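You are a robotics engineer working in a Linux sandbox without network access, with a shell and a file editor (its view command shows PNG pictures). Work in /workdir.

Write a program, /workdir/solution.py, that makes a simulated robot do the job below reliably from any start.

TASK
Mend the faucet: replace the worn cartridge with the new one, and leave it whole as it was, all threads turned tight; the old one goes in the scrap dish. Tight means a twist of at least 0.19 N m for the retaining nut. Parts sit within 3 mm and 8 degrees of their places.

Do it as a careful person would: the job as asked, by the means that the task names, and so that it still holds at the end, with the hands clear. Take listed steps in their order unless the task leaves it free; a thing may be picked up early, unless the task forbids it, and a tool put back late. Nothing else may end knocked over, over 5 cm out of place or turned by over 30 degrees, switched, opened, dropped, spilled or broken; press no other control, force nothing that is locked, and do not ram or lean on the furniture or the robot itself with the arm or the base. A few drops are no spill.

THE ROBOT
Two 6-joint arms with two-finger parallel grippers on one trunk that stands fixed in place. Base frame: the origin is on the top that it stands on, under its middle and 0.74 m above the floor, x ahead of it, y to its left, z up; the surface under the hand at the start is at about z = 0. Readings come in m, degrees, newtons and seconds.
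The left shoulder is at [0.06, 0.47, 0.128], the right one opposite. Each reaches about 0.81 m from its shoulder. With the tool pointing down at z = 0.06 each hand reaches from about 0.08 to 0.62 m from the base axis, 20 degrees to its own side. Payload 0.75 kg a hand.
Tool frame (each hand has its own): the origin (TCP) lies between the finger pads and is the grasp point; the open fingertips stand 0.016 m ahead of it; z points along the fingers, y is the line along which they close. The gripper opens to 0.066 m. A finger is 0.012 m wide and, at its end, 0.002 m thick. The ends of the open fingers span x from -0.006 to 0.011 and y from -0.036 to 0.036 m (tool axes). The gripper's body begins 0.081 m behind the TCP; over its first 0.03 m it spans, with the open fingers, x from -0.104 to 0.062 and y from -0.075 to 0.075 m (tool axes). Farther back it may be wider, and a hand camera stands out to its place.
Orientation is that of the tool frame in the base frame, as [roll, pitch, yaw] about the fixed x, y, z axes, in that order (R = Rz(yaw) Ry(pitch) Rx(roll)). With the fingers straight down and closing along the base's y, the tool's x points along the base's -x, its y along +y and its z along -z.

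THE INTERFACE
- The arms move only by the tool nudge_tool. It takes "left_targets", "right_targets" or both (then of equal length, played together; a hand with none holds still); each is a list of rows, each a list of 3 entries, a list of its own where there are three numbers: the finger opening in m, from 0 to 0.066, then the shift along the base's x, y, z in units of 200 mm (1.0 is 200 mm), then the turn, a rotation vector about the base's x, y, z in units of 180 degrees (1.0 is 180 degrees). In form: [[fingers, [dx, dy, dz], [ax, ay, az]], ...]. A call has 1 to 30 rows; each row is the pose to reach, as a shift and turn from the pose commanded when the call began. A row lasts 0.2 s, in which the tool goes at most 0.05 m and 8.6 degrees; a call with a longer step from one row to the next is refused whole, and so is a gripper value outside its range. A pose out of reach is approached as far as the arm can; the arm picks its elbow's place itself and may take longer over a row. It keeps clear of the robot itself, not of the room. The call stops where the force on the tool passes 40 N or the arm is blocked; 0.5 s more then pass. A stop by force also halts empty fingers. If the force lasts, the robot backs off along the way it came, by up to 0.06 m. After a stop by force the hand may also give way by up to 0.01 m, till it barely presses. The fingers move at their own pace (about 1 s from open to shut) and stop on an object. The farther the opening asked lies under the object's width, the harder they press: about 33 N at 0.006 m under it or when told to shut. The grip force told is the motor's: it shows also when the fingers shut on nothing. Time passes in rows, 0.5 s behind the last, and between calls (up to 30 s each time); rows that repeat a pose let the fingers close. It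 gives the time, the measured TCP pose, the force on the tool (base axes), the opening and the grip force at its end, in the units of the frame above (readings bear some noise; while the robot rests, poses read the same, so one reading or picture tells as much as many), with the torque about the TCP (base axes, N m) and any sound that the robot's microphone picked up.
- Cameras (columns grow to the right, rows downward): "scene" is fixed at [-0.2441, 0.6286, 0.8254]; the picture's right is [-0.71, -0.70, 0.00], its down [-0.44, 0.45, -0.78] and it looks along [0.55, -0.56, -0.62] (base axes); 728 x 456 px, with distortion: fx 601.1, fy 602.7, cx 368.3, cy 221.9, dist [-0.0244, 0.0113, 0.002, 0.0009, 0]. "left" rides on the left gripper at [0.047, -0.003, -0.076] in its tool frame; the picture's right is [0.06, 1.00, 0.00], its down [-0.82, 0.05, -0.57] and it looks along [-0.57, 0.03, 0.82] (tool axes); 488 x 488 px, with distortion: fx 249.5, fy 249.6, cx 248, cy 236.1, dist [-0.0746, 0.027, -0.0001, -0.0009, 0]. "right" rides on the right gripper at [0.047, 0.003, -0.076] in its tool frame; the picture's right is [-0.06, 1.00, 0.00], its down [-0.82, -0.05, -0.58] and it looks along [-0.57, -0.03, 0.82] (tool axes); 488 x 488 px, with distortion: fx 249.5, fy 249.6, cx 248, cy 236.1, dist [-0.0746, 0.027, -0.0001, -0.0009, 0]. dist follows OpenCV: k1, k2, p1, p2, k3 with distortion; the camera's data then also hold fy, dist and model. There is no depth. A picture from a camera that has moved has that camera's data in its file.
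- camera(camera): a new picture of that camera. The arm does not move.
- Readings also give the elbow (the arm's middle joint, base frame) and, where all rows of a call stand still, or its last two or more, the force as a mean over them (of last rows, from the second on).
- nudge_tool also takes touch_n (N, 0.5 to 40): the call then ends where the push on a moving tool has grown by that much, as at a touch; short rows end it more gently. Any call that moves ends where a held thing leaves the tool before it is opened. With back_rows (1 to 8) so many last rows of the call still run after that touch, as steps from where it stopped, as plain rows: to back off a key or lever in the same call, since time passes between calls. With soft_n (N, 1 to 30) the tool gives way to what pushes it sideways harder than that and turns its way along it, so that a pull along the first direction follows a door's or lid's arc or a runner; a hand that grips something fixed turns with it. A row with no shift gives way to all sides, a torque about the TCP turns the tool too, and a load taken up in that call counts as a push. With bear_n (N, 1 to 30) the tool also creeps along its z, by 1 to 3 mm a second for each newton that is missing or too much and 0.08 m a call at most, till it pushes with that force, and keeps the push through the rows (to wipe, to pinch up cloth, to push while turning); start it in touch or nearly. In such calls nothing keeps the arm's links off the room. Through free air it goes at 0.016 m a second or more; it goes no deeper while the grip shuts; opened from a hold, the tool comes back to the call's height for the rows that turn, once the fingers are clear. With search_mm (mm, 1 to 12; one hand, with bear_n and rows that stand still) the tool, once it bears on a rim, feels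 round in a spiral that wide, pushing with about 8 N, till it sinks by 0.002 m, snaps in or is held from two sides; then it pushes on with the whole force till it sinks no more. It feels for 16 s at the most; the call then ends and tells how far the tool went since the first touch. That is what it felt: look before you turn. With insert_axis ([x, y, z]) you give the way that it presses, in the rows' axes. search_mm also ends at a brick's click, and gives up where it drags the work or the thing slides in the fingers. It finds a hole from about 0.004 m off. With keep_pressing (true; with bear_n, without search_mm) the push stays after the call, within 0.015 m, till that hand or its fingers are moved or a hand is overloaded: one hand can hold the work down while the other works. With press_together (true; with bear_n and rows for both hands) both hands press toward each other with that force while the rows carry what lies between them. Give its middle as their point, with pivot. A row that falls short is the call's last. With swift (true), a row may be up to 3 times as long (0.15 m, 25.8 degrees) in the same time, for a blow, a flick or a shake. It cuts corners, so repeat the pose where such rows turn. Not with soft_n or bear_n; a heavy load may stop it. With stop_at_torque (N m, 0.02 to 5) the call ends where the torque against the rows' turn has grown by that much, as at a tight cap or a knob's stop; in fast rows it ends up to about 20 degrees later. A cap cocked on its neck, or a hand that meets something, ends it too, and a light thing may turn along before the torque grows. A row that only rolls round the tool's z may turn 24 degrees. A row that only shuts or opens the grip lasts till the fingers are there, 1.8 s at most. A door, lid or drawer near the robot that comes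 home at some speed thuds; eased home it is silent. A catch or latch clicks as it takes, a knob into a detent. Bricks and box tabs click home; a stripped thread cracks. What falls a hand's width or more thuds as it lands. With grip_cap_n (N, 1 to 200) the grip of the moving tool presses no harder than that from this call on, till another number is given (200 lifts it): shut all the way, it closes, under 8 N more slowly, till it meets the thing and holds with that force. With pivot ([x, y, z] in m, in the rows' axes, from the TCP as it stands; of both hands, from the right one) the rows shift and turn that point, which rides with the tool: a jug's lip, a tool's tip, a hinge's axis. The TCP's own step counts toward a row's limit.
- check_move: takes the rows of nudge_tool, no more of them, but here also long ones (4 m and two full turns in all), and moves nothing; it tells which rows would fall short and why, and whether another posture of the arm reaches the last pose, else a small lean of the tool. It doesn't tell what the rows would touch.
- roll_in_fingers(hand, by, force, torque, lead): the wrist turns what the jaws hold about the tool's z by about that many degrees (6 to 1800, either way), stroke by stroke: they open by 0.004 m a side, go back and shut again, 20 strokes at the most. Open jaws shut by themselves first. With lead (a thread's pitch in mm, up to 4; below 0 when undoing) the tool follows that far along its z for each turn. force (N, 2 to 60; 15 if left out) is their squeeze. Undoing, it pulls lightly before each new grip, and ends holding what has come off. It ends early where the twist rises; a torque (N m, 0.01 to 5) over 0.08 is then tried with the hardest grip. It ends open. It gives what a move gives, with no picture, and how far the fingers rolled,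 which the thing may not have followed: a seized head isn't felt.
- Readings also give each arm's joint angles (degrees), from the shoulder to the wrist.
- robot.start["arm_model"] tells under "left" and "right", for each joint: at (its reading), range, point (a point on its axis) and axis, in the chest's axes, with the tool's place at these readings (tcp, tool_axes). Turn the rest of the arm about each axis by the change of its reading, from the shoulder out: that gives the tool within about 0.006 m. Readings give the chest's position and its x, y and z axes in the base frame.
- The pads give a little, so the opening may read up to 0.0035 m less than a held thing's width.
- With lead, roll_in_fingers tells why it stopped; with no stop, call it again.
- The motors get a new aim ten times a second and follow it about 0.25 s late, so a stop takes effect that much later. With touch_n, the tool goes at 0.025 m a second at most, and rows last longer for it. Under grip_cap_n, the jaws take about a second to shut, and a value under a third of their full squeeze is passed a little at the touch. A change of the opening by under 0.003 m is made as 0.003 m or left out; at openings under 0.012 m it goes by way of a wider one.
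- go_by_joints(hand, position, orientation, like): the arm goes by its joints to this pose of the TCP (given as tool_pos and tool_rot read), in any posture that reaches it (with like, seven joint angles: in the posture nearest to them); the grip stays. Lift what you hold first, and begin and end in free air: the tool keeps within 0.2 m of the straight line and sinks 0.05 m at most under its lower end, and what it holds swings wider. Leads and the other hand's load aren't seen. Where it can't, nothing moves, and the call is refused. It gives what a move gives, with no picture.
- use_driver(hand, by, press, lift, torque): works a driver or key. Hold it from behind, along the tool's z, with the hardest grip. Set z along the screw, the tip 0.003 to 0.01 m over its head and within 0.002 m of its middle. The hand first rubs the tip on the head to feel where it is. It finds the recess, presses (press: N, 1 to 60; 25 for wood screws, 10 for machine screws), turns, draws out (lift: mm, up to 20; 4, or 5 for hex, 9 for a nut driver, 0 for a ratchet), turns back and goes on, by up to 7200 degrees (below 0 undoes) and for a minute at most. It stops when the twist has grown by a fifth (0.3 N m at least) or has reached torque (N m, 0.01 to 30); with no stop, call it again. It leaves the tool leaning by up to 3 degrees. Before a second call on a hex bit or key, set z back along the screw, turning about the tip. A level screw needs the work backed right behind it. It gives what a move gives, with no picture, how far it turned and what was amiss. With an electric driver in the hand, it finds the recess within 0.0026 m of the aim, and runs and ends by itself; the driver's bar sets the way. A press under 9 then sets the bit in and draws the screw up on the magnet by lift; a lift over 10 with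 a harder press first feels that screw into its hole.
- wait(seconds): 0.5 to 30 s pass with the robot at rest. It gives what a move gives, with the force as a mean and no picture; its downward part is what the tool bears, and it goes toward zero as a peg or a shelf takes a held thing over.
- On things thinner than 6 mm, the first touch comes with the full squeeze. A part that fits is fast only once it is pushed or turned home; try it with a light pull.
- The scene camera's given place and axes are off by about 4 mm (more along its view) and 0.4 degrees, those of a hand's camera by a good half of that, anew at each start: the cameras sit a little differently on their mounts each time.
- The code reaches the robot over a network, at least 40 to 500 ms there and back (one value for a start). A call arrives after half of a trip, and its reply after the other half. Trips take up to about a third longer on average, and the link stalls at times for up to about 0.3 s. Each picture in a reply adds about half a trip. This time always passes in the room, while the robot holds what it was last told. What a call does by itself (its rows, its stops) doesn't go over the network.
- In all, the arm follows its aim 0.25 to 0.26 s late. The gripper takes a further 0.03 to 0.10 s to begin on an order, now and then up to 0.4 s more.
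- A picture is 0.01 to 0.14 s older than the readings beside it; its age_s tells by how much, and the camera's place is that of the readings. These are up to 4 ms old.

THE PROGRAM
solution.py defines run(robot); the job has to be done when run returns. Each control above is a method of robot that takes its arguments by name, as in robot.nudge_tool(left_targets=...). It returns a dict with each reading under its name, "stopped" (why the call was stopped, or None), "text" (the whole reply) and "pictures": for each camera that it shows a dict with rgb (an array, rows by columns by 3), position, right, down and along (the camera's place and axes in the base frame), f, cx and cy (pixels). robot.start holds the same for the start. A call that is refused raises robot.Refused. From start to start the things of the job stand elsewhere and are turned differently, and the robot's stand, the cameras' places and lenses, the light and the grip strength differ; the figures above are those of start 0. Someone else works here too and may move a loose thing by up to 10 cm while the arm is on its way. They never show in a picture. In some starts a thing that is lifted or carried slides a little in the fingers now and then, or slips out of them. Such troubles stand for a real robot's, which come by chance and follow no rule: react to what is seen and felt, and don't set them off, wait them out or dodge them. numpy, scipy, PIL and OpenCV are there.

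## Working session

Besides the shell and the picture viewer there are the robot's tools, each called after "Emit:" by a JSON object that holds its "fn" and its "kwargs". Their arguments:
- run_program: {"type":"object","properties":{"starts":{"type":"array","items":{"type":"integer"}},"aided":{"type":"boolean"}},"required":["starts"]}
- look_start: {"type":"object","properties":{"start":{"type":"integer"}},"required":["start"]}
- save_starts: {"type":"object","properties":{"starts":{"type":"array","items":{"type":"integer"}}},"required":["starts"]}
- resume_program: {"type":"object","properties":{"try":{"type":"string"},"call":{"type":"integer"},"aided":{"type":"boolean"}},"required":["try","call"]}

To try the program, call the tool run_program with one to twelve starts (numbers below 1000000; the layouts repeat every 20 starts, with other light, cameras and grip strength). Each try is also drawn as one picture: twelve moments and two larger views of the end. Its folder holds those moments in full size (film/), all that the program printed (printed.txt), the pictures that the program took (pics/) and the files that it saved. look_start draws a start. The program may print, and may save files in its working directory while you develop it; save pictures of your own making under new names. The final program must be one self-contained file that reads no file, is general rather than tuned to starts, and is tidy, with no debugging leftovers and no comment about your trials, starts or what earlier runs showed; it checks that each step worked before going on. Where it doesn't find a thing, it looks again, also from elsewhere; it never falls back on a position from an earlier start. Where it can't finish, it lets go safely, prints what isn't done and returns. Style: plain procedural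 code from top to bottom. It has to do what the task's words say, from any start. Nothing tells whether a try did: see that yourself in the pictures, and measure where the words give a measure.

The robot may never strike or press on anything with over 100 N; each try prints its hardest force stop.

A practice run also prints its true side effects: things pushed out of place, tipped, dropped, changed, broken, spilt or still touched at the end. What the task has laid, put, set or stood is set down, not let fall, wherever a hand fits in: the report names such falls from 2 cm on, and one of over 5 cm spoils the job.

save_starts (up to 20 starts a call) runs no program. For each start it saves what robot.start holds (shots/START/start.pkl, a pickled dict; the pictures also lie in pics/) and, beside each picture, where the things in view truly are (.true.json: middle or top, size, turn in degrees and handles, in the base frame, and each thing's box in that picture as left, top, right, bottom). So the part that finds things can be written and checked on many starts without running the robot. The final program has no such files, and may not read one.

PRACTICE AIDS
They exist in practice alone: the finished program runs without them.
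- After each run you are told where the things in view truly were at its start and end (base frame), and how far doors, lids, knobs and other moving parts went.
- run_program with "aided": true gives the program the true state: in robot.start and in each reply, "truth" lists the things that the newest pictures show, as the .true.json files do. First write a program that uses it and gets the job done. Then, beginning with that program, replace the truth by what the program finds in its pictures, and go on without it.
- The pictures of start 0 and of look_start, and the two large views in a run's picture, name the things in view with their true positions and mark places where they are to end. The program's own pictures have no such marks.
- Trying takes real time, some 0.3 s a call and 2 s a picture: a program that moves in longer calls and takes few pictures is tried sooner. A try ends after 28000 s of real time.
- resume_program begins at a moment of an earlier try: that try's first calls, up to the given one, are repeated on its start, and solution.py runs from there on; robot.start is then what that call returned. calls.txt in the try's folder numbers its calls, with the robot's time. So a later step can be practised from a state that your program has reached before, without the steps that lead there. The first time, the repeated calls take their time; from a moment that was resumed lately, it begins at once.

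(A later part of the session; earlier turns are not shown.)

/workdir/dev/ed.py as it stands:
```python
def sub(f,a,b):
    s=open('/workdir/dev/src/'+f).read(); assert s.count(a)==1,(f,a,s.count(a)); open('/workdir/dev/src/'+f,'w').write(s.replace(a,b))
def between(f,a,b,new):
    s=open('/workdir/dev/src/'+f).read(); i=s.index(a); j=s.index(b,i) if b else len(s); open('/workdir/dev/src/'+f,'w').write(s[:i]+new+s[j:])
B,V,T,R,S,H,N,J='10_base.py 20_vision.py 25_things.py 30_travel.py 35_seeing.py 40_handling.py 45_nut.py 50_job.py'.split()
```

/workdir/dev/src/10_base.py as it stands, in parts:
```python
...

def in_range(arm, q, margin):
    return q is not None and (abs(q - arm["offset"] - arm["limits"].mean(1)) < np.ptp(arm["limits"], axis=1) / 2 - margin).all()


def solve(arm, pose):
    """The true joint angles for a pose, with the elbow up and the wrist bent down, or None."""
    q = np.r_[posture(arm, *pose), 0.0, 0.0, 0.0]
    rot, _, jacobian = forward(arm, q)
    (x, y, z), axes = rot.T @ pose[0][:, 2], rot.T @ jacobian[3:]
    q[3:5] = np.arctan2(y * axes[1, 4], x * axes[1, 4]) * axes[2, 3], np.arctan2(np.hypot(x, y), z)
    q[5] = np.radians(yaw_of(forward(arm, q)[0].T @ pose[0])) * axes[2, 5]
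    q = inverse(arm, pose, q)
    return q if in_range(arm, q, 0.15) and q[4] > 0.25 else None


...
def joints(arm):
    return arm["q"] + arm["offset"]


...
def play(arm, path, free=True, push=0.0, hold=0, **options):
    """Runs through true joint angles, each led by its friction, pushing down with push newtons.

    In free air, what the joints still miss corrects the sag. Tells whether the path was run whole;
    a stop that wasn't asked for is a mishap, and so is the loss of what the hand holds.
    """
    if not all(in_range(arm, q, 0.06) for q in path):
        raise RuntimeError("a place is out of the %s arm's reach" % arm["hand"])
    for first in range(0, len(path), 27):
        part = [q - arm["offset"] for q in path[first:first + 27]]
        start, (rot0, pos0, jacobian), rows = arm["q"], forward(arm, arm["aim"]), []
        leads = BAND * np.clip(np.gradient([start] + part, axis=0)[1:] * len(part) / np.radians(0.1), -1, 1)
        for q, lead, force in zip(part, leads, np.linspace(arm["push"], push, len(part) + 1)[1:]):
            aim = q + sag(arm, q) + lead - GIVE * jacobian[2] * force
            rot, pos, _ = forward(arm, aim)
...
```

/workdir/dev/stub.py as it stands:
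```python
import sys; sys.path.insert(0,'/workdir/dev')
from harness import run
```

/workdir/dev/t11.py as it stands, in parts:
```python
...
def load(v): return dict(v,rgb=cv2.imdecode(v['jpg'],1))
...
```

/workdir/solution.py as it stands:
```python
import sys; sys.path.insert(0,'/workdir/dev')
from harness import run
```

```bash
cd /workdir/dev; cat entry.py; grep -h ENTRY ../runs/044*/log.txt | sed 's/  */ /g' | cut -c1-150 | sort -k3,3 -s
```

```text
import re,glob,sys,numpy as np
np.set_printoptions(precision=2,suppress=True)
D={}
for f in sorted(glob.glob('/workdir/runs/*/log.txt')):
    if not (sys.argv[1]<=f.split('/')[3][:3]<=sys.argv[2]): continue
    for l in open(f):
        m=re.search(r'ENTRY (\w+) v\d+ true off \[(.*?)\] est \[(.*?)\] inhand \[(.*?)\].* z (\S+) est (\S+)',l)
        if m: D.setdefault(m[1],[]).append(np.r_[[float(x) for x in (m[2]+' '+m[3]+' '+m[4]).split()],float(m[5])-float(m[6])])
for k,v in D.items():
    v=np.array(v); v=v[abs(v[:,:2]).max(1)<8]; d=v[:,:2]-v[:,2:4]
    print(k,len(v),'true',v[:,:2].mean(0),v[:,:2].std(0),'true-est',d.mean(0),d.std(0),'inhand',v[:,4:7].mean(0),v[:,4:7].std(0),'dz %.2f %.2f'%(v[:,7].mean(),v[:,7].std()),'corr with inhand x %.2f'%np.corrcoef(d[:,0],v[:,4])[0,1])
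 240 ENTRY cartridge v48 true off [-0.8 -0.1] est [-0.9 -0.7] inhand [-1.6 1.6 81.9] dyaw 0.0 tilt 0 z 134.0 est 132.8
 293 ENTRY cartridge v62 true off [0.2 0.7] est [-0.6 -0. ] inhand [ 0.5 0.7 80.5] dyaw 0.0 tilt 1 z 132.0 est 132.5
 244 ENTRY cartridge v48 true off [0.9 1.3] est [0.3 0.7] inhand [ 0.4 -0.5 80.5] dyaw -1.0 tilt 1 z 134.0 est 134.4
 237 ENTRY cartridge v48 true off [0.3 0.6] est [-0.1 0.5] inhand [-1.4 -0. 81.4] dyaw -1.0 tilt 0 z 133.0 est 133.0
 241 ENTRY cartridge v48 true off [-0.2 -1.3] est [-0.2 0. ] inhand [-2.5 0.4 80.7] dyaw 0.0 tilt 1 z 136.0 est 133.8
 240 ENTRY cartridge v48 true off [0.3 2.1] est [0.3 0.9] inhand [ 0.3 -0.1 82.4] dyaw 0.0 tilt 1 z 134.0 est 132.8
 400 ENTRY handle v72 true off [0.5 0.5] est [-0.4 0.1] inhand [-0.4 0.8 19.8] dyaw 0.0 tilt 0 z 193.0 est 194.9
 467 ENTRY handle v86 true off [0.2 0.9] est [0.1 0.1] inhand [-0.1 0.5 19.7] dyaw 1.0 tilt 0 z 192.0 est 193.9
 423 ENTRY handle v72 true off [1.1 1. ] est [1.1 0.4] inhand [-2.1 0.1 22. ] dyaw 0.0 tilt 1 z 191.0 est 193.1
 420 ENTRY handle v77 true off [ 0.5 -1.4] est [ 0.4 -0.9] inhand [-1.7 0.5 21.9] dyaw 0.0 tilt 1 z 189.0 est 191.5
 397 ENTRY handle v72 true off [-0. -1.6] est [-0.2 0.2] inhand [ 0.4 0.5 21.1] dyaw 0.0 tilt 1 z 193.0 est 194.6
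 408 ENTRY handle v72 true off [0.8 0.3] est [ 0.1 -0.4] inhand [-0.1 0.5 19.6] dyaw 0.0 tilt 0 z 195.0 est 195.8
 296 ENTRY nut v60 true off [-0.4 1.2] est [-0. 0.2] inhand [-1.3 1. 21.5] dyaw 58.0 tilt 0 z 157.0 est 158.5
 355 ENTRY nut v74 true off [-0.5 1.4] est [0.1 0.6] inhand [ 0.4 -0.1 34.3] dyaw 165.0 tilt 1 z 156.0 est 157.8
 306 ENTRY nut v60 true off [0.9 1.3] est [-0.3 0. ] inhand [-1.9 -0.5 23.4] dyaw 49.0 tilt 0 z 157.0 est 158.2
 290 ENTRY nut v60 true off [ 2.2 -2. ] est [ 0.3 -2. ] inhand [-1.6 0.2 23.4] dyaw 56.0 tilt 1 z 154.0 est 155.3
 300 ENTRY nut v60 true off [-0.3 -1.3] est [-0.3 -0.5] inhand [-0.5 0.5 23.1] dyaw 57.0 tilt 1 z 156.0 est 157.0
 301 ENTRY nut v60 true off [-0.6 0.9] est [-0.6 -0.3] inhand [-2. 0.2 22.5] dyaw 57.0 tilt 1 z 157.0 est 158.4
 269 ENTRY ring v54 true off [-0.7 0.3] est [0. 0.1] inhand [-3.2 0.3 16.6] dyaw 0.0 tilt 0 z 170.0 est 170.1
 325 ENTRY ring v68 true off [-0.5 0. ] est [ 0.1 -0.7] inhand [ 1.1 0.5 19.1] dyaw -12.0 tilt 0 z 169.0 est 169.8
 277 ENTRY ring v54 true off [-1. 0.6] est [-0.1 -0.1] inhand [ 0.3 -0.5 16.1] dyaw -1.0 tilt 0 z 166.0 est 167.4
 262 ENTRY ring v54 true off [-0.4 -0.7] est [-0.2 -0.4] inhand [-0.2 0.4 17.2] dyaw 0.0 tilt 1 z 168.0 est 168.2
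 270 ENTRY ring v54 true off [-1. 0.6] est [-0. 1.] inhand [ 1.4 0.6 15.7] dyaw 0.0 tilt 1 z 167.0 est 168.0
 267 ENTRY ring v54 true off [-0. 1.1] est [-0.2 0.3] inhand [ 1. 0.3 18.6] dyaw 0.0 tilt 0 z 169.0 est 169.7
 370 ENTRY shroud v66 true off [-0.4 1.2] est [-0.2 -0.1] inhand [-1.1 0.3 21.6] dyaw 1.0 tilt 0 z 160.0 est 161.7
 438 ENTRY shroud v80 true off [-0.5 -0. ] est [-0.3 0.1] inhand [ 1. 0.3 21.3] dyaw 3.0 tilt 1 z 159.0 est 161.5
 391 ENTRY shroud v66 true off [-0. 1.] est [0. 0.4] inhand [-0.9 -0.1 23.2] dyaw -1.0 tilt 0 z 159.0 est 161.3
 374 ENTRY shroud v66 true off [ 0.6 -0.4] est [0.3 0.1] inhand [-0.2 0.2 23.3] dyaw -1.0 tilt 0 z 162.0 est 163.5
 371 ENTRY shroud v66 true off [-0.4 -0.6] est [0. 0.] inhand [ 1.1 0.8 23.5] dyaw 0.0 tilt 2 z 160.0 est 161.9
 377 ENTRY shroud v66 true off [1. 0.8] est [-0.5 0.2] inhand [-1. 0.7 23.2] dyaw 0.0 tilt 0 z 159.0 est 160.7
```

```bash
cd /workdir; cat dev/src/*.py > solution.py; python -c "import ast;ast.parse(open('solution.py').read())"
```

```text
(no output)
```

Emit:
{"fn": "run_program", "kwargs": {"starts": [147,148]}}

```text
start 147: the program ran to its end; ended at 6 s after 4 calls; force stops 0; side effects: none; picture: runs/045_start147/film.png
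truly, at the start (base frame, m): faucet body middle [0.203, 0.03, 0.065], turned -72.0 degrees; new cartridge middle [0.238, 0.203, 0.042], turned -81.0 degrees; chrome shroud middle [0.218, -0.018, 0.143], turned -72.0 degrees; faucet handle middle [0.209, 0.009, 0.189], turned -72.0 degrees; worn cartridge middle [0.218, -0.018, 0.147], turned -72.0 degrees; scrap dish top [0.284, -0.336, 0.004], turned -87.0 degrees; faucet leaflet middle [0.505, -0.026, 0.133], turned -86.0 degrees; scrap dish middle [0.284, -0.336, 0.014], turned -87.0 degrees
truly, at the end (base frame, m): faucet body middle [0.203, 0.03, 0.065], turned -72.0 degrees; new cartridge middle [0.238, 0.203, 0.042], turned -81.0 degrees; chrome shroud middle [0.218, -0.018, 0.143], turned -72.0 degrees; faucet handle middle [0.209, 0.009, 0.189], turned -72.0 degrees; worn cartridge middle [0.218, -0.018, 0.147], turned -72.0 degrees; scrap dish top [0.284, -0.336, 0.004], turned -87.0 degrees; scrap dish middle [0.284, -0.336, 0.014], turned -87.0 degrees; faucet leaflet middle [0.505, -0.026, 0.133], turned -86.0 degrees
Stopped, because a place is out of the left arm's reach. Not done: take the handle off, take the shroud off, take the nut off, take the ring off, put the worn cartridge in the dish, put the cartridge on, put the ring on, put the nut on, put the shroud on, put the handle on.
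The left hand stays where it is, because a place is out of the left arm's reach.

start 148: the program ran to its end; ended at 762 s after 430 calls; force stops 0; side effects: none; picture: runs/045_start148/film.png
truly, at the start (base frame, m): faucet body middle [0.205, -0.01, 0.065], turned -115.0 degrees; new cartridge middle [0.262, 0.234, 0.042], turned -96.0 degrees; chrome shroud middle [0.184, -0.055, 0.143], turned -115.0 degrees; faucet handle middle [0.196, -0.029, 0.189], turned -115.0 degrees; worn cartridge middle [0.184, -0.055, 0.147], turned -115.0 degrees; scrap dish top [0.3, -0.323, 0.004], turned -123.0 degrees; scrap dish middle [0.3, -0.323, 0.014], turned -123.0 degrees; faucet leaflet middle [0.483, 0.001, 0.133], turned -80.0 degrees
truly, at the end (base frame, m): faucet body middle [0.205, -0.01, 0.065], turned -115.0 degrees; new cartridge middle [0.184, -0.056, 0.147], turned -115.0 degrees; chrome shroud middle [0.184, -0.056, 0.143], turned -123.0 degrees; faucet handle middle [0.197, -0.03, 0.189], turned -117.0 degrees; worn cartridge middle [0.301, -0.325, 0.046], turned -149.0 degrees; scrap dish top [0.3, -0.323, 0.004], turned -123.0 degrees; scrap dish middle [0.3, -0.323, 0.014], turned -123.0 degrees
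Mishap: the shroud doesn't go onto its seat.
The faucet is mended.
```

Emit:
{"fn": "save_starts", "kwargs": {"starts": [147]}}

```text
shots/147: start.pkl, pics/000_scene.true.json, pics/000_right.true.json, pics/000_left.true.json
```

```bash
cd /workdir/dev; python - <<'E'
import pickle, numpy as np, glob
G={}
for f in sorted(glob.glob('/workdir/dev/src/*.py')): exec(compile(open(f).read(),f,'exec'),G)
globals().update(G)
np.set_printoptions(precision=3,suppress=True,linewidth=200)
for d in sorted(glob.glob('/workdir/shots/*/start.pkl')):
    s=pickle.load(open(d,'rb')); print(d.split('/')[3],s['left_joint angles'],s['right_joint angles'],s['left_tool_pos'])
s=pickle.load(open('/workdir/shots/147/start.pkl','rb')); print(s['arm_model']['left']); print(s['left_tool_rot'])
s=pickle.load(open('/workdir/shots/0/start.pkl','rb')); print(s['arm_model']['left'])
E
```

```text
0 [0.3, -3.0, 0.0, 84.0, -0.2, 100.1, 0.2] [5.5, -10.4, 0.0, 90.8, 0.0, 100.7, 5.4] [0.3961, 0.4687, 0.278]
1 [0.3, -19.1, 0.0, 91.1, -0.1, 109.0, 0.2] [25.7, -13.3, 0.0, 80.9, 0.0, 113.5, 25.6] [0.2998, 0.4693, 0.3237]
10 [0.2, -3.0, 0.0, 84.0, -0.1, 100.2, 0.1] [26.3, -25.2, 0.0, 103.7, 0.0, 102.5, 26.2] [0.3959, 0.4692, 0.2781]
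11 [0.3, -19.1, 0.0, 91.1, -0.1, 109.0, -0.3] [21.9, -14.4, 0.0, 83.4, 0.0, 112.1, 21.7] [0.2998, 0.4692, 0.3236]
12 [0.3, -1.8, 0.0, 77.4, -0.1, 105.5, 0.3] [23.0, -13.9, 0.0, 88.9, 0.1, 106.0, 22.8] [0.3966, 0.4685, 0.305]
13 [0.3, -3.0, 0.0, 84.1, -0.1, 100.1, 0.2] [49.1, -1.3, 0.0, 80.8, 0.1, 101.5, 48.8] [0.3964, 0.4687, 0.2776]
14 [-0.4, -3.0, 0.0, 84.0, 0.0, 100.2, -0.3] [-2.7, -10.4, 0.0, 90.7, 0.1, 100.7, -2.7] [0.3958, 0.4723, 0.2781]
147 [62.3, 40.1, 0.0, 17.0, 0.0, 124.1, 61.9] [49.5, 2.1, 0.0, 76.9, 0.0, 102.3, 49.1] [0.2865, 0.0395, 0.2822]
15 [-0.1, -19.1, 0.0, 91.1, 0.1, 109.0, -0.4] [-3.9, -12.0, 0.0, 80.3, 0.2, 112.7, -3.8] [0.3, 0.4702, 0.3239]
16 [-0.1, -19.0, 0.0, 91.1, -0.1, 109.0, 0.2] [17.7, -15.9, 0.0, 77.6, 0.1, 119.2, 17.5] [0.2999, 0.4707, 0.3237]
17 [60.4, 17.7, 0.0, 55.6, 0.0, 108.0, 60.0] [49.4, 3.7, 0.0, 68.4, 0.1, 109.1, 49.2] [0.273, 0.0955, 0.2822]
18 [0.3, -3.0, 0.0, 84.0, -0.1, 100.1, 0.2] [14.0, -11.1, 0.0, 91.4, 0.0, 100.8, 14.0] [0.3959, 0.4691, 0.2778]
19 [0.4, -3.0, 0.0, 83.9, -0.2, 100.2, 0.2] [9.4, -15.9, 0.0, 95.9, -0.2, 100.9, 9.2] [0.396, 0.4684, 0.2791]
2 [0.3, -19.1, 0.0, 91.1, -0.1, 109.0, 0.2] [20.8, -21.0, 0.0, 92.4, 0.0, 109.5, 20.7] [0.3001, 0.4693, 0.324]
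3 [61.6, 29.9, 0.0, 35.8, 0.1, 115.5, 61.2] [49.5, 2.7, 0.0, 76.1, 0.1, 102.4, 49.3] [0.2835, 0.0563, 0.2817]
4 [62.3, 41.3, 0.0, 14.9, 0.1, 124.5, 61.9] [50.1, 7.0, 0.0, 70.6, 0.0, 103.6, 49.7] [0.2875, 0.0364, 0.2817]
5 [-0.2, -3.0, 0.0, 83.4, 0.0, 100.6, -0.3] [20.9, -17.6, 0.0, 97.5, -0.1, 101.1, 20.7] [0.3958, 0.4712, 0.281]
6 [0.3, -19.1, 0.0, 91.1, 0.0, 109.0, 0.3] [11.5, -15.3, 0.0, 85.5, 0.0, 110.8, 11.4] [0.2998, 0.4691, 0.3236]
7 [0.3, -3.0, 0.0, 84.3, -0.1, 99.9, 0.3] [49.3, -0.8, 0.0, 80.3, 0.0, 101.7, 48.9] [0.3964, 0.4687, 0.2763]
8 [0.2, -3.0, 0.0, 84.0, -0.1, 100.2, 0.3] [37.7, -3.8, 0.0, 83.7, 0.0, 101.2, 37.4] [0.3959, 0.4691, 0.2777]
9 [0.3, -3.0, 0.0, 83.9, -0.1, 100.2, 0.2] [-0.5, -18.9, 0.0, 98.6, 0.0, 101.3, -0.9] [0.3958, 0.4686, 0.2784]
{'at': [62.26, 40.11, 0.0, 17.04, 0.04, 124.11, 61.91], 'range': [[-175.0, 175.0], [-104.0, 70.0], [0.0, 0.0], [2.0, 178.0], [-175.0, 175.0], [-105.0, 126.0], [-175.0, 175.0]], 'point': [[0.06, 0.47, -0.048], [0.06, 0.47, 0.0], [0.06, 0.47, 0.0], [0.1712, 0.2586, 0.1911], [0.2494, 0.1099, 0.2996], [0.2885, 0.0356, 0.3538], [0.2873, 0.0376, 0.2491]], 'axis': [[0.0, 0.0, -1.0], [0.8851, 0.4654, 0.0], [0.0, 0.0, 0.0], [0.8851, 0.4654, 0.0], [-0.391, 0.7435, -0.5425], [0.8853, 0.4651, -0.0006], [0.0108, -0.0191, 0.9998]], 'slides': [False, False, False, False, False, False, False], 'tcp': [0.2864, 0.0394, 0.1541], 'tool_axes': [[-0.9999, 0.0057, 0.0101], [0.0059, 0.9998, 0.019], [-0.01, 0.0191, -0.9998]]}
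[178.9, -0.6, 179.7]
{'at': [0.33, -3.05, 0.0, 84.0, -0.2, 100.11, 0.18], 'range': [[-175.0, 175.0], [-104.0, 70.0], [0.0, 0.0], [2.0, 178.0], [-175.0, 175.0], [-105.0, 126.0], [-175.0, 175.0]], 'point': [[0.06, 0.47, -0.048], [0.06, 0.47, 0.0], [0.06, 0.47, 0.0], [0.1035, 0.4698, 0.3028], [0.301, 0.4686, 0.3342], [0.3998, 0.4681, 0.3499], [0.3978, 0.4684, 0.2452]], 'axis': [[0.0, 0.0, -1.0], [0.0057, 1.0, 0.0], [0.0, 0.0, 0.0], [0.0057, 1.0, 0.0], [-0.9876, 0.0056, -0.1572], [0.0052, 1.0, 0.0035], [0.0187, -0.0036, 0.9998]], 'slides': [False, False, False, False, False, False, False], 'tcp': [0.3961, 0.4688, 0.1502], 'tool_axes': [[-0.9998, 0.0011, 0.0179], [0.0012, 1.0, 0.0036], [-0.0179, 0.0036, -0.9998]]}
```

Emit:
{"fn": "save_starts", "kwargs": {"starts": [200,201,202,203,204,205,206,207,208,209,210,211,212,213,214,215,216,217,218,219]}}

```text
shots/200: start.pkl, pics/000_scene.true.json, pics/000_right.true.json, pics/000_left.true.json
shots/201: start.pkl, pics/000_scene.true.json, pics/000_right.true.json, pics/000_left.true.json
shots/202: start.pkl, pics/000_scene.true.json, pics/000_right.true.json, pics/000_left.true.json
shots/203: start.pkl, pics/000_scene.true.json, pics/000_right.true.json, pics/000_left.true.json
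shots/204: start.pkl, pics/000_scene.true.json, pics/000_right.true.json, pics/000_left.true.json
shots/205: start.pkl, pics/000_scene.true.json, pics/000_right.true.json, pics/000_left.true.json
shots/206: start.pkl, pics/000_scene.true.json, pics/000_right.true.json, pics/000_left.true.json
shots/207: start.pkl, pics/000_scene.true.json, pics/000_right.true.json, pics/000_left.true.json
shots/208: start.pkl, pics/000_scene.true.json, pics/000_right.true.json, pics/000_left.true.json
shots/209: start.pkl, pics/000_scene.true.json, pics/000_right.true.json, pics/000_left.true.json
shots/210: start.pkl, pics/000_scene.true.json, pics/000_right.true.json, pics/000_left.true.json
shots/211: start.pkl, pics/000_scene.true.json, pics/000_right.true.json, pics/000_left.true.json
shots/212: start.pkl, pics/000_scene.true.json, pics/000_right.true.json, pics/000_left.true.json
shots/213: start.pkl, pics/000_scene.true.json, pics/000_right.true.json, pics/000_left.true.json
shots/214: start.pkl, pics/000_scene.true.json, pics/000_right.true.json, pics/000_left.true.json
shots/215: start.pkl, pics/000_scene.true.json, pics/000_right.true.json, pics/000_left.true.json
shots/216: start.pkl, pics/000_scene.true.json, pics/000_right.true.json, pics/000_left.true.json
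shots/217: start.pkl, pics/000_scene.true.json, pics/000_right.true.json, pics/000_left.true.json
shots/218: start.pkl, pics/000_scene.true.json, pics/000_right.true.json, pics/000_left.true.json
shots/219: start.pkl, pics/000_scene.true.json, pics/000_right.true.json, pics/000_left.true.json
```

```bash
cd /workdir/dev; cat > e2.py <<'E'
from ed import *
between(B,'def in_range','def solve','''def leeway(arm, q):
    """How far the joints are from the ends of their ranges."""
    return -1.0 if q is None else (np.ptp(arm["limits"], axis=1) / 2 - abs(q - arm["offset"] - arm["limits"].mean(1))).min()


''')
sub(B,'return q if in_range(arm, q, 0.15) and q[4] > 0.25 else None','return q if leeway(arm, q) > 0.15 and q[4] > 0.25 else None')
sub(B,'if not all(in_range(arm, q, 0.06) for q in path):','if min(leeway(arm, q) for q in path) < min(0.06, leeway(arm, joints(arm)) - 0.02):')
E
PYTHONPATH=. python e2.py; grep -n "in_range" src/*.py *.py | head; python - <<'E'
import pickle, numpy as np, glob
for d in sorted(glob.glob('/workdir/shots/2??/start.pkl')):
    s=pickle.load(open(d,'rb')); print(d.split('/')[3],np.round(s['left_joint angles']).astype(int),np.round(s['right_joint angles']).astype(int),s['left_tool_pos'],s['right_tool_pos'])
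E
```

```text
e2.py:2:between(B,'def in_range','def solve','''def leeway(arm, q):
e2.py:8:sub(B,'return q if in_range(arm, q, 0.15) and q[4] > 0.25 else None','return q if leeway(arm, q) > 0.15 and q[4] > 0.25 else None')
e2.py:9:sub(B,'if not all(in_range(arm, q, 0.06) for q in path):','if min(leeway(arm, q) for q in path) < min(0.06, leeway(arm, joints(arm)) - 0.02):')
plansim.py:28:        if not all(in_range(arm,q,0.06) for q in path): raise RuntimeError('out of reach')
200 [  0 -19   0  91   0 109   0] [ 35 -17   0  79   0 118  35] [0.2999, 0.4691, 0.3239] [0.251, -0.3354, 0.3715]
201 [  0  -3   0  84   0 100   0] [  9 -19   0  99   0 101   9] [0.3955, 0.4687, 0.2788] [0.3058, -0.4327, 0.2853]
202 [  0 -19   0  91   0 109   0] [ 36 -11   0  79   0 113  36] [0.2999, 0.4693, 0.324] [0.2849, -0.3071, 0.3456]
203 [ 62  33   0  30   0 118  62] [ 50   7   0  71   0 103  50] [0.2848, 0.0494, 0.282] [0.3059, -0.1764, 0.2831]
204 [ 61  26   0  42   0 113  61] [ 49   0   0  80   0 102  49] [0.2817, 0.0657, 0.2821] [0.2877, -0.2058, 0.2837]
205 [  0 -19   0  91   0 109   0] [  5 -14   0  85   0 110   5] [0.2999, 0.4703, 0.324] [0.3242, -0.4461, 0.3308]
206 [  0 -19   0  91   0 109   0] [  6 -10   0  83   0 108   6] [0.2999, 0.469, 0.3237] [0.3504, -0.4382, 0.3204]
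207 [ 61  25   0  44   0 112  61] [ 49   1   0  78   0 102  49] [0.2802, 0.0694, 0.2824] [0.2912, -0.2003, 0.2836]
208 [  0  -3   0  84   0 100   0] [ 12  -2   0  81   0 102  12] [0.3959, 0.4693, 0.2777] [0.3955, -0.4002, 0.2843]
209 [  0 -19   0  91   0 109   0] [  2 -16   0  86   0 112   2] [0.2998, 0.4692, 0.3238] [0.3111, -0.4606, 0.3382]
210 [  0  -3   0  84   0 100   0] [ 30 -14   0  94   0 101  30] [0.3959, 0.4689, 0.2771] [0.3012, -0.3311, 0.2844]
211 [  0 -19   0  91   0 109   0] [ 36 -13   0  80   0 114  36] [0.2998, 0.4694, 0.3236] [0.272, -0.3183, 0.3535]
212 [  0 -19   0  91   0 109   0] [ 37  -9   0  83   0 107  36] [0.2999, 0.4689, 0.3243] [0.3001, -0.2915, 0.3165]
213 [ 62  32   0  33   0 117  61] [ 50   5   0  68   0 107  49] [0.2841, 0.0519, 0.2823] [0.3004, -0.1869, 0.3052]
214 [  0 -19   0  91   0 109   0] [ 35 -17   0  87   0 111  35] [0.3, 0.4716, 0.3239] [0.2632, -0.3259, 0.3338]
215 [  0  -3   0  84   0 100   0] [ 14  -9   0  89   0 101  14] [0.3959, 0.4712, 0.2774] [0.3546, -0.3944, 0.2845]
216 [  0 -19   0  91   0 109   0] [ 20 -16   0  84   0 113  20] [0.3001, 0.4705, 0.3237] [0.2941, -0.3838, 0.3449]
217 [ 61  22   0  48   0 110  60] [ 49   1   0  78   0 102  49] [0.2782, 0.0796, 0.2826] [0.2915, -0.2002, 0.2837]
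218 [  0  -3   0  84   0 100   0] [  1  -5   0  85   0 101   1] [0.3962, 0.4689, 0.2778] [0.3849, -0.4625, 0.2846]
219 [  0  -3   0  84   0 100   0] [ 24 -14   0  95   0 101  24] [0.3962, 0.4687, 0.2782] [0.3105, -0.3581, 0.2843]
```

```bash
cd /workdir/dev; cat plansim.py; python - <<'E'
import json,glob
def T(k):
    d={}
    for f in glob.glob('/workdir/shots/%d/pics/*.true.json'%k):
        j=json.load(open(f)); j=j if isinstance(j,list) else j.get('things',j)
        for t in j:
            if 'centre' in t: d[t['name']]=(t['centre'][:2],t['yaw'])
    return d
for k in range(0,20,3):
    for kk in (k,k+200):
        d=T(kk); print(kk,[d.get(n) for n in ('faucet body','new cartridge','scrap dish','faucet leaflet')])
E
```

```text
"""Runs the planning alone, on a robot without faults, over real and shaken layouts."""
import sys,glob,pickle,time,traceback,numpy as np,cv2
from lay import layout
G={}
for f in sorted(glob.glob('/workdir/dev/src/*.py')): exec(compile(open(f).read(),f,'exec'),G)
globals().update({k:v for k,v in G.items() if k[0]!='_'})
np.set_printoptions(precision=0,suppress=True,linewidth=200)
CARD={0:(0.51,-0.015,-92),1:(0.51,-0.04,-81),2:(0.49,-0.02,-97),6:(0.56,-0.04,-89),9:(0.445,-0.01,-90),12:(0.6,0.0,-94),14:(0.62,0,-91),15:(0.396,-0.037,-87),16:(0.52,-0.03,-88),19:(0.53,-0.01,-93)}
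def world(s,k):
    T=layout(s); P=lambda t:[*t['centre'][:2],t['yaw']]
    base=dict(faucet=P(T['faucet body']),dish=P(T['scrap dish']),cartridge=P(T['new cartridge']),card=P(T['faucet leaflet']) if 'faucet leaflet' in T else list(CARD[s]))
    rng=np.random.default_rng(1000*k+s)
    while True:
        W={}
        for n,(x,y,a) in base.items():
            if k: x+=rng.uniform(-.03,.03); y+=rng.uniform(-.03,.03); a+=rng.uniform(-1,1)*(5 if n=='card' else 25)
            W[n]=[yawed(a),np.array([x,y,0.])]
        def poly(n,hx,hy): return cv2.convexHull((np.array([[hx,hy,0],[-hx,hy,0],[-hx,-hy,0],[hx,-hy,0]])@W[n][0].T+W[n][1])[:,:2].astype(np.float32))
        ps=[poly('faucet',.128,.073),poly('dish',.07,.06),poly('cartridge',.04,.04),poly('card',.22,.10),np.array([[.05,.06],[-.05,.06],[-.05,-.06],[.05,-.06]],np.float32),np.array([[.16,-.39],[0,-.39],[0,-.55],[.16,-.55]],np.float32)]
        if not k or all(cv2.intersectConvexConvex(a,b)[0]==0 for i,a in enumerate(ps) for b in ps[:i]): break
    W['faucet'][1]=W['faucet'][1]+W['faucet'][0]@[.05,0,0]
    return {n:tuple(p) for n,p in W.items()}
class Robot:
    class Refused(Exception): pass
def trial(s,k,loud=False):
    W=world(s,k); rb=Robot(); rb.start=pickle.load(open('/workdir/shots/%d/start.pkl'%s,'rb')); out=[]; info=dict(worst=(1,''),parks=[],arms={})
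    def play(arm,path,free=True,push=0,hold=0,**o):
        if not all(in_range(arm,q,0.06) for q in path): raise RuntimeError('out of reach')
        arm['q']=path[-1]-arm['offset']; return True
    def fingers(arm,o):
        arm['opening']=o; arm['reply']=dict(arm['reply'],**{arm['hand']+'_width':o}); return o
    def shut_on(arm,name): arm['width']=fingers(arm,arm['grip']['width']); arm['opening']=0
    def survey(arm):
        info['arms'][arm['hand']]=arm
        for p in SURVEY: G['swing'](arm,own_side(arm,*p))
        for n in FIXED: arm['things'][n]=np.eye(3),np.zeros(3)
    def spot(arm,views,name,*a): return arm['things'].get(name,W.get(name))
    def roomiest(options,gap,enough,what,f=globals()['roomiest']):
        r=f(options,gap,enough,what); g=gap(r); info['worst']=min(info['worst'],(g,what))
        if loud: print(what,'%.0f'%(1000*g),*([r['lean'],'%.0f'%yaw_of(r['pose'][0])] if isinstance(r,dict) and 'lean' in r else [r['hand']] if isinstance(r,dict) else [1000*r[1],'%.0f'%yaw_of(r[0])]))
        return r
    def lower(arm,pose,press): G['move'](arm,chain(pose,undo(arm['in hand']))); return 0
    def attempt(step,name,right,left,f=globals()['attempt']):
        info.setdefault('saved',[]).append((step,name,pickle.dumps([dict(a,robot=None) for a in (right,left)]))); return f(step,name,right,left)
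    G.update(attempt=attempt,play=play,fingers=fingers,shut_on=shut_on,survey=survey,spot=spot,roomiest=roomiest,lower=lower,look=lambda arm:None,sight=lambda *a:True,fit=lambda v,m,p,*a:(p,1),
             scan=lambda *a:(W['faucet'],1),settle=lambda arm,p,*a:G['move'](arm,p),snap_on=lambda a:0,print=lambda t:out.append(t),
             unscrew=lambda a:(G['regrip_nut'](a,STROKE[1]),G['roll'](a,STROKE[0])),tighten=lambda a:(G['regrip_nut'](a,STROKE[0]),G['roll'](a,1.0)),search=lambda *a,**k:0)
    t=time.time(); G['run'](rb)
    return out,info,time.time()-t
def falls(s,k,count):
    out,info,_=trial(s,k); rng=np.random.default_rng(s+100*k); n=0
    while n<count:
        step,name,blob=info['saved'][rng.integers(10)]; right,left=pickle.loads(blob); right['robot']=left['robot']=Robot
        tilt=rng.choice([t for p,t in TILTED if p==name and (t!=LEANING or name=='handle')]); f=right['things']['faucet'][1]
        place=np.array([f[0]+0.06+rng.normal()*0.1,f[1]-0.08+rng.normal()*0.12,0]); place[2]=ground(right,place)+foot_height(name,tilt)
        pose=yawed(rng.uniform(0,360))@turn([0,np.radians(tilt),0]),place
        right['stack'].pop(name,None); right['things'].pop(name,None)
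        pts=np.array([pose[1]+pose[0]@[b[0],0,z] for b in BOXES[name] for z in (0,b[5])]); rad=BOXES[name][0][4]; hit=False
        for o,(rot,pos) in right['things'].items():
            for x,y,l,w,r,top in BOXES[o]:
                d=np.linalg.norm(np.maximum(abs(((pts-pos)@rot)[:,:2]-[x,y])-[l,w],0),axis=1)-r-rad*0.8
                hit|=top>ground(right,place)+0.002 and d.min()<0
        if hit or place[0]<0: continue
        n+=1; right['things'][name]=pose; del out[:]; t=time.time(); leans=[]
        def fetch(arm,*a,f=globals()['fetch']):
            try: f(arm,*a)
            finally: leans.append(arm['hand'][0]+str(arm['grip']['lean']))
        G['fetch']=fetch
        try: globals()['attempt'](step,name,right,left); ok='ok'
        except RuntimeError: ok='FAIL'
        if ok=='FAIL' and not leans:
            a=right; best=[]
            for g in SLANTED[name]+STRAIGHT[name]:
                h=chain(pose,g['pose'])
                if h[0][2,2]<-0.4 and stretch(a,*h)<REACH and solve(a,h) is not None and clearance(a,[h],set(a['things'])-{'table'}|set(a['stack']),opening=g['opening'])[0]>-0.004:
                    c={o:clearance(a,[h],{*a['things'],*a['stack']}-{o},ground(a,pose[1]),g['opening'])[0] for o in {*a['things'],*a['stack']}-{name}}; o=min(c,key=c.get); best.append((round(1000*c[o]),o,g['lean'],round(1000*elbow_out(posture(a,*h)))))
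            leans=sorted(best)[-1:]
        pickle.dump((step.__name__,name,pose,blob),open('/tmp/fall_%d_%d.pkl'%(s,n),'wb'))
        print(ok,s,n,step.__name__,name,tilt,1000*(place-f),1000*place[:2],'%.0f'%yaw_of(pose[0]@turn([0,-np.radians(tilt),0])),leans[:5],sorted({o[8:60] for o in out}),'%.0fs'%(time.time()-t),flush=True)
    G['fetch']=globals()['fetch']
if __name__=='__main__':
    if sys.argv[1]=='falls':
        for s in range(int(sys.argv[2]),20,2): falls(s,0,int(sys.argv[3]))
        sys.exit()
    if sys.argv[1]=='one': print(trial(int(sys.argv[2]),int(sys.argv[3]),True)[0]); print({n:(1000*p[1][:2],round(yaw_of(p[0]))) for n,p in world(int(sys.argv[2]),int(sys.argv[3])).items()})
    else:
        for k in range(int(sys.argv[1]),int(sys.argv[2])):
            for s in range(20):
                out,info,t=trial(s,k)
                if out!=['The faucet is mended.'] or info['worst'][0]<0.012 or k==0: print(s,k,' | '.join(o[:90] for o in out if 'mended' not in o),'worst %.0f'%(1000*info['worst'][0]),info['worst'][1],'%.0fs'%t,flush=True)
0 [([0.183, -0.034], -61.0), ([0.241, 0.24], -70.0), ([0.297, -0.31], -111.0), None]
200 [([0.183, -0.034], -61.0), ([0.241, 0.24], -70.0), ([0.297, -0.31], -110.0), None]
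3 [([0.236, 0.026], -69.0), ([0.349, 0.214], -100.0), ([0.358, -0.317], -75.0), ([0.6, -0.022], -91.0)]
203 [([0.236, 0.026], -69.0), ([0.349, 0.214], -100.0), ([0.358, -0.317], -75.0), ([0.6, -0.022], -91.0)]
6 [([0.164, -0.033], -105.0), ([0.307, 0.22], -75.0), ([0.312, -0.345], -109.0), None]
206 [([0.164, -0.033], -105.0), ([0.307, 0.22], -75.0), ([0.312, -0.345], -109.0), None]
9 [([0.175, -0.061], -108.0), ([0.208, 0.238], -62.0), ([0.242, -0.327], -64.0), None]
209 [([0.175, -0.061], -108.0), ([0.208, 0.238], -62.0), ([0.242, -0.327], -64.0), None]
12 [([0.264, -0.057], -47.0), ([0.382, 0.235], -98.0), ([0.365, -0.339], -61.0), None]
212 [([0.264, -0.057], -47.0), ([0.382, 0.235], -98.0), ([0.365, -0.339], -61.0), None]
15 [([0.145, -0.081], -96.0), ([0.172, 0.2], -95.0), ([0.199, -0.302], -109.0), None]
215 [([0.145, -0.081], -96.0), ([0.172, 0.2], -95.0), ([0.199, -0.302], -109.0), ([0.396, -0.037], -87.0)]
18 [([0.148, -0.045], -86.0), ([0.222, 0.175], -91.0), ([0.224, -0.36], -90.0), ([0.448, -0.064], -90.0)]
218 [([0.148, -0.045], -86.0), ([0.222, 0.175], -91.0), ([0.224, -0.36], -90.0), None]
```

```bash
cd /workdir/dev; sed -i 's/if not all(in_range(arm,q,0.06) for q in path): raise/if min(leeway(arm,q) for q in path)<min(0.06,leeway(arm,joints(arm))-0.02): raise/' plansim.py; export OMP_NUM_THREADS=1; python plansim.py one 4 0 | tail -3; cp stub.py ../solution.py; cat ../runs/045_start148/calls.txt | tail -3
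```

```text
to take the handle 31 0 -0
['The faucet is mended.']
{'faucet': (array([176.,  14.]), -162), 'dish': (array([ 282., -329.]), -91), 'cartridge': (array([253., 204.]), -69), 'card': (array([515.,  -4.]), -88)}
428 756.6 s nudge_tool
429 757.8 s nudge_tool
430 761.7 s nudge_tool
```

Emit:
{"fn": "run_program", "kwargs": {"starts": [147,149,150,151,152,153], "aided": true}}

```text
start 147: the program ran to its end; ended at 783 s after 442 calls; force stops 0; side effects: none; picture: runs/048_start147/film.png
truly, at the start (base frame, m): faucet body middle [0.203, 0.03, 0.065], turned -72.0 degrees; new cartridge middle [0.238, 0.203, 0.042], turned -81.0 degrees; chrome shroud middle [0.218, -0.018, 0.143], turned -72.0 degrees; faucet handle middle [0.209, 0.009, 0.189], turned -72.0 degrees; worn cartridge middle [0.218, -0.018, 0.147], turned -72.0 degrees; scrap dish top [0.284, -0.336, 0.004], turned -87.0 degrees; faucet leaflet middle [0.505, -0.026, 0.133], turned -86.0 degrees; scrap dish middle [0.284, -0.336, 0.014], turned -87.0 degrees
truly, at the end (base frame, m): faucet body middle [0.203, 0.029, 0.065], turned -72.0 degrees; new cartridge middle [0.218, -0.018, 0.147], turned -72.0 degrees; chrome shroud middle [0.218, -0.019, 0.143], turned -72.0 degrees; retaining nut middle [0.218, -0.018, 0.14], turned -13.0 degrees; faucet handle middle [0.209, 0.009, 0.189], turned -71.0 degrees; worn cartridge middle [0.285, -0.338, 0.046], turned -149.0 degrees; scrap dish top [0.284, -0.336, 0.004], turned -87.0 degrees; scrap dish middle [0.284, -0.336, 0.014], turned -87.0 degrees
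Mishap: the shroud slipped in the fingers.
The faucet is mended.
calls 442 real 473 s

start 149: the program ran to its end; ended at 719 s after 421 calls; force stops 0; side effects: none; picture: runs/048_start149/film.png
truly, at the start (base frame, m): faucet body middle [0.175, -0.061, 0.065], turned -108.0 degrees; new cartridge middle [0.208, 0.238, 0.042], turned -62.0 degrees; chrome shroud middle [0.16, -0.109, 0.143], turned -108.0 degrees; faucet handle middle [0.169, -0.081, 0.189], turned -108.0 degrees; worn cartridge middle [0.16, -0.109, 0.147], turned -108.0 degrees; scrap dish top [0.242, -0.327, 0.004], turned -64.0 degrees; scrap dish middle [0.242, -0.327, 0.014], turned -64.0 degrees; faucet leaflet middle [0.437, -0.009, 0.133], turned -90.0 degrees
truly, at the end (base frame, m): faucet body middle [0.175, -0.061, 0.065], turned -108.0 degrees; new cartridge middle [0.16, -0.109, 0.147], turned -109.0 degrees; chrome shroud middle [0.16, -0.108, 0.143], turned -108.0 degrees; faucet handle middle [0.169, -0.082, 0.189], turned -109.0 degrees; worn cartridge middle [0.246, -0.327, 0.046], turned -142.0 degrees; scrap dish top [0.242, -0.327, 0.004], turned -64.0 degrees; scrap dish middle [0.242, -0.327, 0.014], turned -64.0 degrees
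The faucet is mended.
calls 421 real 438 s

start 150: the program ran to its end; ended at 751 s after 439 calls; force stops 0; side effects: none; picture: runs/048_start150/film.png
truly, at the start (base frame, m): faucet body middle [0.214, -0.06, 0.065], turned -58.0 degrees; new cartridge middle [0.244, 0.16, 0.042], turned -89.0 degrees; chrome shroud middle [0.241, -0.103, 0.143], turned -58.0 degrees; faucet handle middle [0.225, -0.078, 0.189], turned -58.0 degrees; worn cartridge middle [0.241, -0.103, 0.147], turned -58.0 degrees; scrap dish top [0.261, -0.351, 0.004], turned -94.0 degrees; scrap dish middle [0.261, -0.351, 0.014], turned -94.0 degrees; faucet leaflet middle [0.485, -0.092, 0.133], turned -97.0 degrees
truly, at the end (base frame, m): faucet body middle [0.214, -0.06, 0.065], turned -58.0 degrees; new cartridge middle [0.241, -0.103, 0.147], turned -58.0 degrees; chrome shroud middle [0.241, -0.102, 0.143], turned -59.0 degrees; retaining nut middle [0.241, -0.103, 0.14], turned 0.0 degrees; faucet handle middle [0.225, -0.078, 0.189], turned -58.0 degrees; worn cartridge middle [0.263, -0.351, 0.046], turned -150.0 degrees; scrap dish top [0.261, -0.351, 0.004], turned -94.0 degrees; scrap dish middle [0.261, -0.351, 0.014], turned -94.0 degrees; faucet leaflet middle [0.485, -0.092, 0.133], turned -97.0 degrees
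The faucet is mended.
calls 439 real 441 s

start 151: the program ran to its end; ended at 899 s after 431 calls; force stops 0; side effects: none; picture: runs/048_start151/film.png
truly, at the start (base frame, m): faucet body middle [0.207, -0.074, 0.065], turned -49.0 degrees; new cartridge middle [0.283, 0.156, 0.042], turned -77.0 degrees; chrome shroud middle [0.24, -0.112, 0.143], turned -49.0 degrees; faucet handle middle [0.221, -0.09, 0.189], turned -49.0 degrees; scrap dish top [0.29, -0.37, 0.004], turned -73.0 degrees; scrap dish middle [0.29, -0.37, 0.014], turned -73.0 degrees; faucet leaflet middle [0.499, -0.075, 0.133], turned -88.0 degrees
truly, at the end (base frame, m): faucet body middle [0.207, -0.074, 0.065], turned -49.0 degrees; new cartridge middle [0.24, -0.112, 0.147], turned -49.0 degrees; chrome shroud middle [0.24, -0.111, 0.143], turned -53.0 degrees; faucet handle middle [0.221, -0.09, 0.189], turned -48.0 degrees; worn cartridge middle [0.292, -0.371, 0.046], turned -157.0 degrees; scrap dish top [0.29, -0.37, 0.004], turned -73.0 degrees; scrap dish middle [0.29, -0.37, 0.014], turned -73.0 degrees; faucet leaflet middle [0.499, -0.075, 0.133], turned -88.0 degrees
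The faucet is mended.
calls 431 real 503 s

start 152: the program ran to its end; ended at 791 s after 455 calls; force stops 0; side effects: none; picture: runs/048_start152/film.png
truly, at the start (base frame, m): faucet body middle [0.264, -0.057, 0.065], turned -47.0 degrees; new cartridge middle [0.382, 0.235, 0.042], turned -98.0 degrees; chrome shroud middle [0.298, -0.093, 0.143], turned -47.0 degrees; faucet handle middle [0.278, -0.072, 0.189], turned -47.0 degrees; worn cartridge middle [0.298, -0.093, 0.147], turned -47.0 degrees; scrap dish top [0.365, -0.339, 0.004], turned -61.0 degrees; scrap dish middle [0.365, -0.339, 0.014], turned -61.0 degrees
truly, at the end (base frame, m): faucet body middle [0.264, -0.057, 0.065], turned -47.0 degrees; new cartridge middle [0.298, -0.094, 0.147], turned -47.0 degrees; chrome shroud middle [0.299, -0.093, 0.143], turned -47.0 degrees; faucet handle middle [0.278, -0.073, 0.189], turned -46.0 degrees; worn cartridge middle [0.367, -0.339, 0.046], turned -158.0 degrees; scrap dish top [0.366, -0.339, 0.004], turned -61.0 degrees; scrap dish middle [0.366, -0.339, 0.014], turned -61.0 degrees
Mishap: the cartridge doesn't go onto its seat.
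The faucet is mended.
calls 455 real 456 s

start 153: the program ran to its end; ended at 791 s after 417 calls; force stops 0; side effects: none; picture: runs/048_start153/film.png
truly, at the start (base frame, m): faucet body middle [0.173, 0.032, 0.065], turned -71.0 degrees; new cartridge middle [0.265, 0.231, 0.042], turned -61.0 degrees; chrome shroud middle [0.189, -0.016, 0.143], turned -71.0 degrees; faucet handle middle [0.18, 0.012, 0.189], turned -71.0 degrees; worn cartridge middle [0.189, -0.016, 0.147], turned -71.0 degrees; scrap dish top [0.266, -0.305, 0.004], turned -109.0 degrees; faucet leaflet middle [0.496, -0.04, 0.133], turned -93.0 degrees; scrap dish middle [0.266, -0.305, 0.014], turned -109.0 degrees
truly, at the end (base frame, m): faucet body middle [0.173, 0.032, 0.065], turned -71.0 degrees; new cartridge middle [0.189, -0.016, 0.147], turned -71.0 degrees; chrome shroud middle [0.189, -0.015, 0.143], turned -71.0 degrees; faucet handle middle [0.18, 0.011, 0.189], turned -70.0 degrees; worn cartridge middle [0.267, -0.306, 0.046], turned -142.0 degrees; scrap dish top [0.266, -0.305, 0.004], turned -109.0 degrees; scrap dish middle [0.266, -0.305, 0.014], turned -109.0 degrees
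The faucet is mended.
calls 417 real 445 s
```

```bash
cd /workdir; grep -H "MISS\|SHORT\|SLID\|!!" runs/048*/log.txt | grep -v mended | cut -c10-150; N=$(grep "!!" runs/048_start152/log.txt | head -1 | awk '{print $1}'); awk -v a=$((N-24)) -v b=$((N+2)) '$1+0>=a && $1+0<=b' runs/048_start152/log.txt | sed 's/  */ /g' | cut -c1-190;  grep -h "ENTRY cart" runs/048*/log.txt | sed 's/  */ /g'
```

```text
start147/log.txt:  74  !! Mishap: the shroud slipped in the fingers.
start149/log.txt:  54         H faucet handle below TCP 0.7 tilt 0 z 0.223 w 27.8 SLID
start149/log.txt: 217        MISS 8.7
start149/log.txt: 290        H retaining nut below TCP 11.9 tilt 0 z 0.208 w 49.9 SLID
start149/log.txt: 365        H chrome shroud below TCP 10.9 tilt 0 z 0.16 w 58.0 SLID
start149/log.txt: 394        H faucet handle below TCP 6.3 tilt 1 z 0.191 w 28.5 SLID
start150/log.txt: 273        H pressure ring below TCP 16.4 tilt 0 z 0.282 w 37.7 SLID
start151/log.txt:  80         H chrome shroud below TCP 12.7 tilt 1 z 0.217 w 58.0 SLID
start151/log.txt: 144         H retaining nut below TCP 15.3 tilt 6 z 0.023 w 49.6 SLID
start151/log.txt: 146         H retaining nut below TCP 14.6 tilt 3 z 0.0 w 49.7 SLID
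start151/log.txt: 147         H retaining nut below TCP 14.1 tilt 0 z 0.0 w 49.7 SLID
start151/log.txt: 233        MISS 8.5
start151/log.txt: 236        H new cartridge below TCP 42.0 tilt 1 z 0.151 w 7.1 SLID
start151/log.txt: 367        H chrome shroud below TCP 7.5 tilt 1 z 0.211 w 57.8 SLID
start152/log.txt: 242  !! Mishap: the cartridge doesn't go onto its seat.
start153/log.txt: 226        MISS 9.1
start153/log.txt: 294        H retaining nut below TCP 7.4 tilt 3 z 0.127 w 50.1 SLID
start153/log.txt: 295        H retaining nut below TCP 7.9 tilt 0 z 0.128 w 50.1 SLID
 218 lower([120. 60. -3.3] y-137.1 t[0. 0.], 0.003) -> 0.0008852 [120.9 62.7 57.9] y73.1 t[ -9.1 -32.1] F[ 0.7 -0.4 9.3] Mz -0.03 w 22.7
 219 T new cartridge [0.105, 0.056, 0.043] -140.0 1 [0.0, 0.085]
 220 fingers(0.055) -> 0.0547 [120.4 62.1 58.8] y73.2 t[ -9.3 -32.2] F[ 1. -1.7 -1.7] Mz -0.07 w 54.7
 221 lift_clear(cartridge) -> [120.8 62.7 118.8] y73.5 t[ -9.3 -32.3] F[ 1.4 -0.9 -5.3] Mz 0.03 w 54.7
 223 travel([300. 420. 280.] y180.0 t[0. 0.]) -> [300.7 422.1 280.5] y-179.9 t[-0.1 0. ] F[ 6.1 -1.4 4.3] Mz -0.11 w 54.7
 223 put_on(cartridge) right
 223 pick(cartridge) right
 225 travel([111.3 55.7 121.7] y-137.6 t[0. 0.]) -> [112.4 55.4 123.6] y-137.6 t[0.1 0.2] F[0.1 2.1 4.5] Mz 0.15 w 40.2
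 226 fit#40 v[44] 128 0.98 [112.2 56.6 -0.3] y-141.1 t[0. 0.] d [0.9 1. 0. ] -3.5
 226 SIGHT cartridge 1 True 0.98
 229 fit#41 v[44, 45] 128 0.91 [112.1 56.5 -0. ] y-141.4 t[0. 0.] d [-0.1 -0.1 0.3] -0.4
 229 SIGHT cartridge 2 True 0.91
 229 settle([112.1 56.5 80. ] y-141.4 t[0. 0.]) -> [112.2 56.7 80.2] y-141.2 t[0.1 0.1] F[-0.1 1.4 3.6] Mz 0.09 w 40.2
 230 fingers(0) -> 0.0072 [112.1 56.8 79.5] y-141.4 t[0. 0.1] F[ 0.2 -0.3 6.3] Mz 0.11 w 7.2
 231 fit#42 v[46] 128 0.53 [111.7 57.1 -0. ] y-141.4 t[0. 0.] d [-0.4 0.6 0. ] -0.0
 232 H new cartridge below TCP 36.7 tilt 1 z 0.022 w 7.2 
 232 lift_clear() -> [111.8 56.5 101.7] y-141.4 t[-0.1 -0.8] F[ 0.3 1.3 -6.6] Mz -0.05 w 7.2
 232 mount() right
 234 travel([277.7 -62.3 229.4] y-46.4 t[-0.1 0. ]) -> [280.1 -61.4 225.8] y-47.1 t[-0.3 -0.3] F[ 6.8 14.7 4.5] Mz -0.12 w 7.2
 235 fit#43 v[47] 48 0.54 [311.8 -98.3 -1.1] y-46.6 t[0. 0.] d [ 6.9 -6.6 0. ] -0.2
 235 fit#44 v[47] 96 1.21 [305.1 -91.8 -1.1] y-46.6 t[0. 0.] d [ 0.2 -0.1 0. ] -0.0
 235 SIGHT faucet [] 1 True 1.21
 235 fit#45 v[47] 128 0.43 [278.6 -62. 146.5] y-47.1 t[0.2 0.3] d [-0.8 0.2 0.2] -0.0
 239 settle([306.3 -91.6 211.2] y-46.6 t[-0.1 0. ], 0.0005) -> [306.1 -91.9 210.3] y-46.4 t[-0.3 -0.4] F[-0.2 -1.8 -1.8] Mz 0.06 w 7.2
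 240 ENTRY cartridge v48 true off [0.2 0.4] est [0.3 0.9] inhand [-0.6 0.9 79.3] dyaw 1.0 tilt 0 z 131.0 est 132.1
 242 lower([305.1 -91.8 103.9] y-46.6 t[0. 0.], 0.005) -> 0.0218 [305.9 -91.8 205. ] y-46.6 t[0.5 1. ] F[-0.2 -0.5 6.6] Mz -0.06 w 7.2
 242 !! Mishap: the cartridge doesn't go onto its seat.
 242 free_hand() right
 243 lift_clear() -> [306.1 -91.5 236.4] y-46.6 t[0.7 1.3] F[-7.4 -9.9 -6.1] Mz 0.00 w 7.2
 243 park() right
 243 set_down([ 400. -180. -0.3] y-139.5 t[0. 0.]) right
 265 ENTRY cartridge v55 true off [1.2 0.9] est [0.5 0. ] inhand [-0.8 1.1 82. ] dyaw 0.0 tilt 0 z 131.0 est 131.6
 232 ENTRY cartridge v48 true off [ 0.3 -0.6] est [ 0.1 -0.2] inhand [-1.8 0.3 83.7] dyaw -1.0 tilt 0 z 133.0 est 132.7
 245 ENTRY cartridge v48 true off [ 0.8 -0.1] est [-0.2 0.1] inhand [-0. 0.3 84.7] dyaw 0.0 tilt 0 z 136.0 est 133.2
 243 ENTRY cartridge v48 true off [ 1. -0.7] est [ 0.4 -0.2] inhand [ 0.9 1.6 83.3] dyaw 0.0 tilt 1 z 132.0 est 132.9
 240 ENTRY cartridge v48 true off [0.2 0.4] est [0.3 0.9] inhand [-0.6 0.9 79.3] dyaw 1.0 tilt 0 z 131.0 est 132.1
 269 ENTRY cartridge v53 true off [-0.4 1.1] est [-0.3 0.6] inhand [ 0.1 0.9 81.5] dyaw 0.0 tilt 0 z 131.0 est 132.3
 231 ENTRY cartridge v48 true off [ 0.9 -0.4] est [-0.4 0.3] inhand [-2. 1.4 78.2] dyaw 0.0 tilt 1 z 133.0 est 132.6
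```

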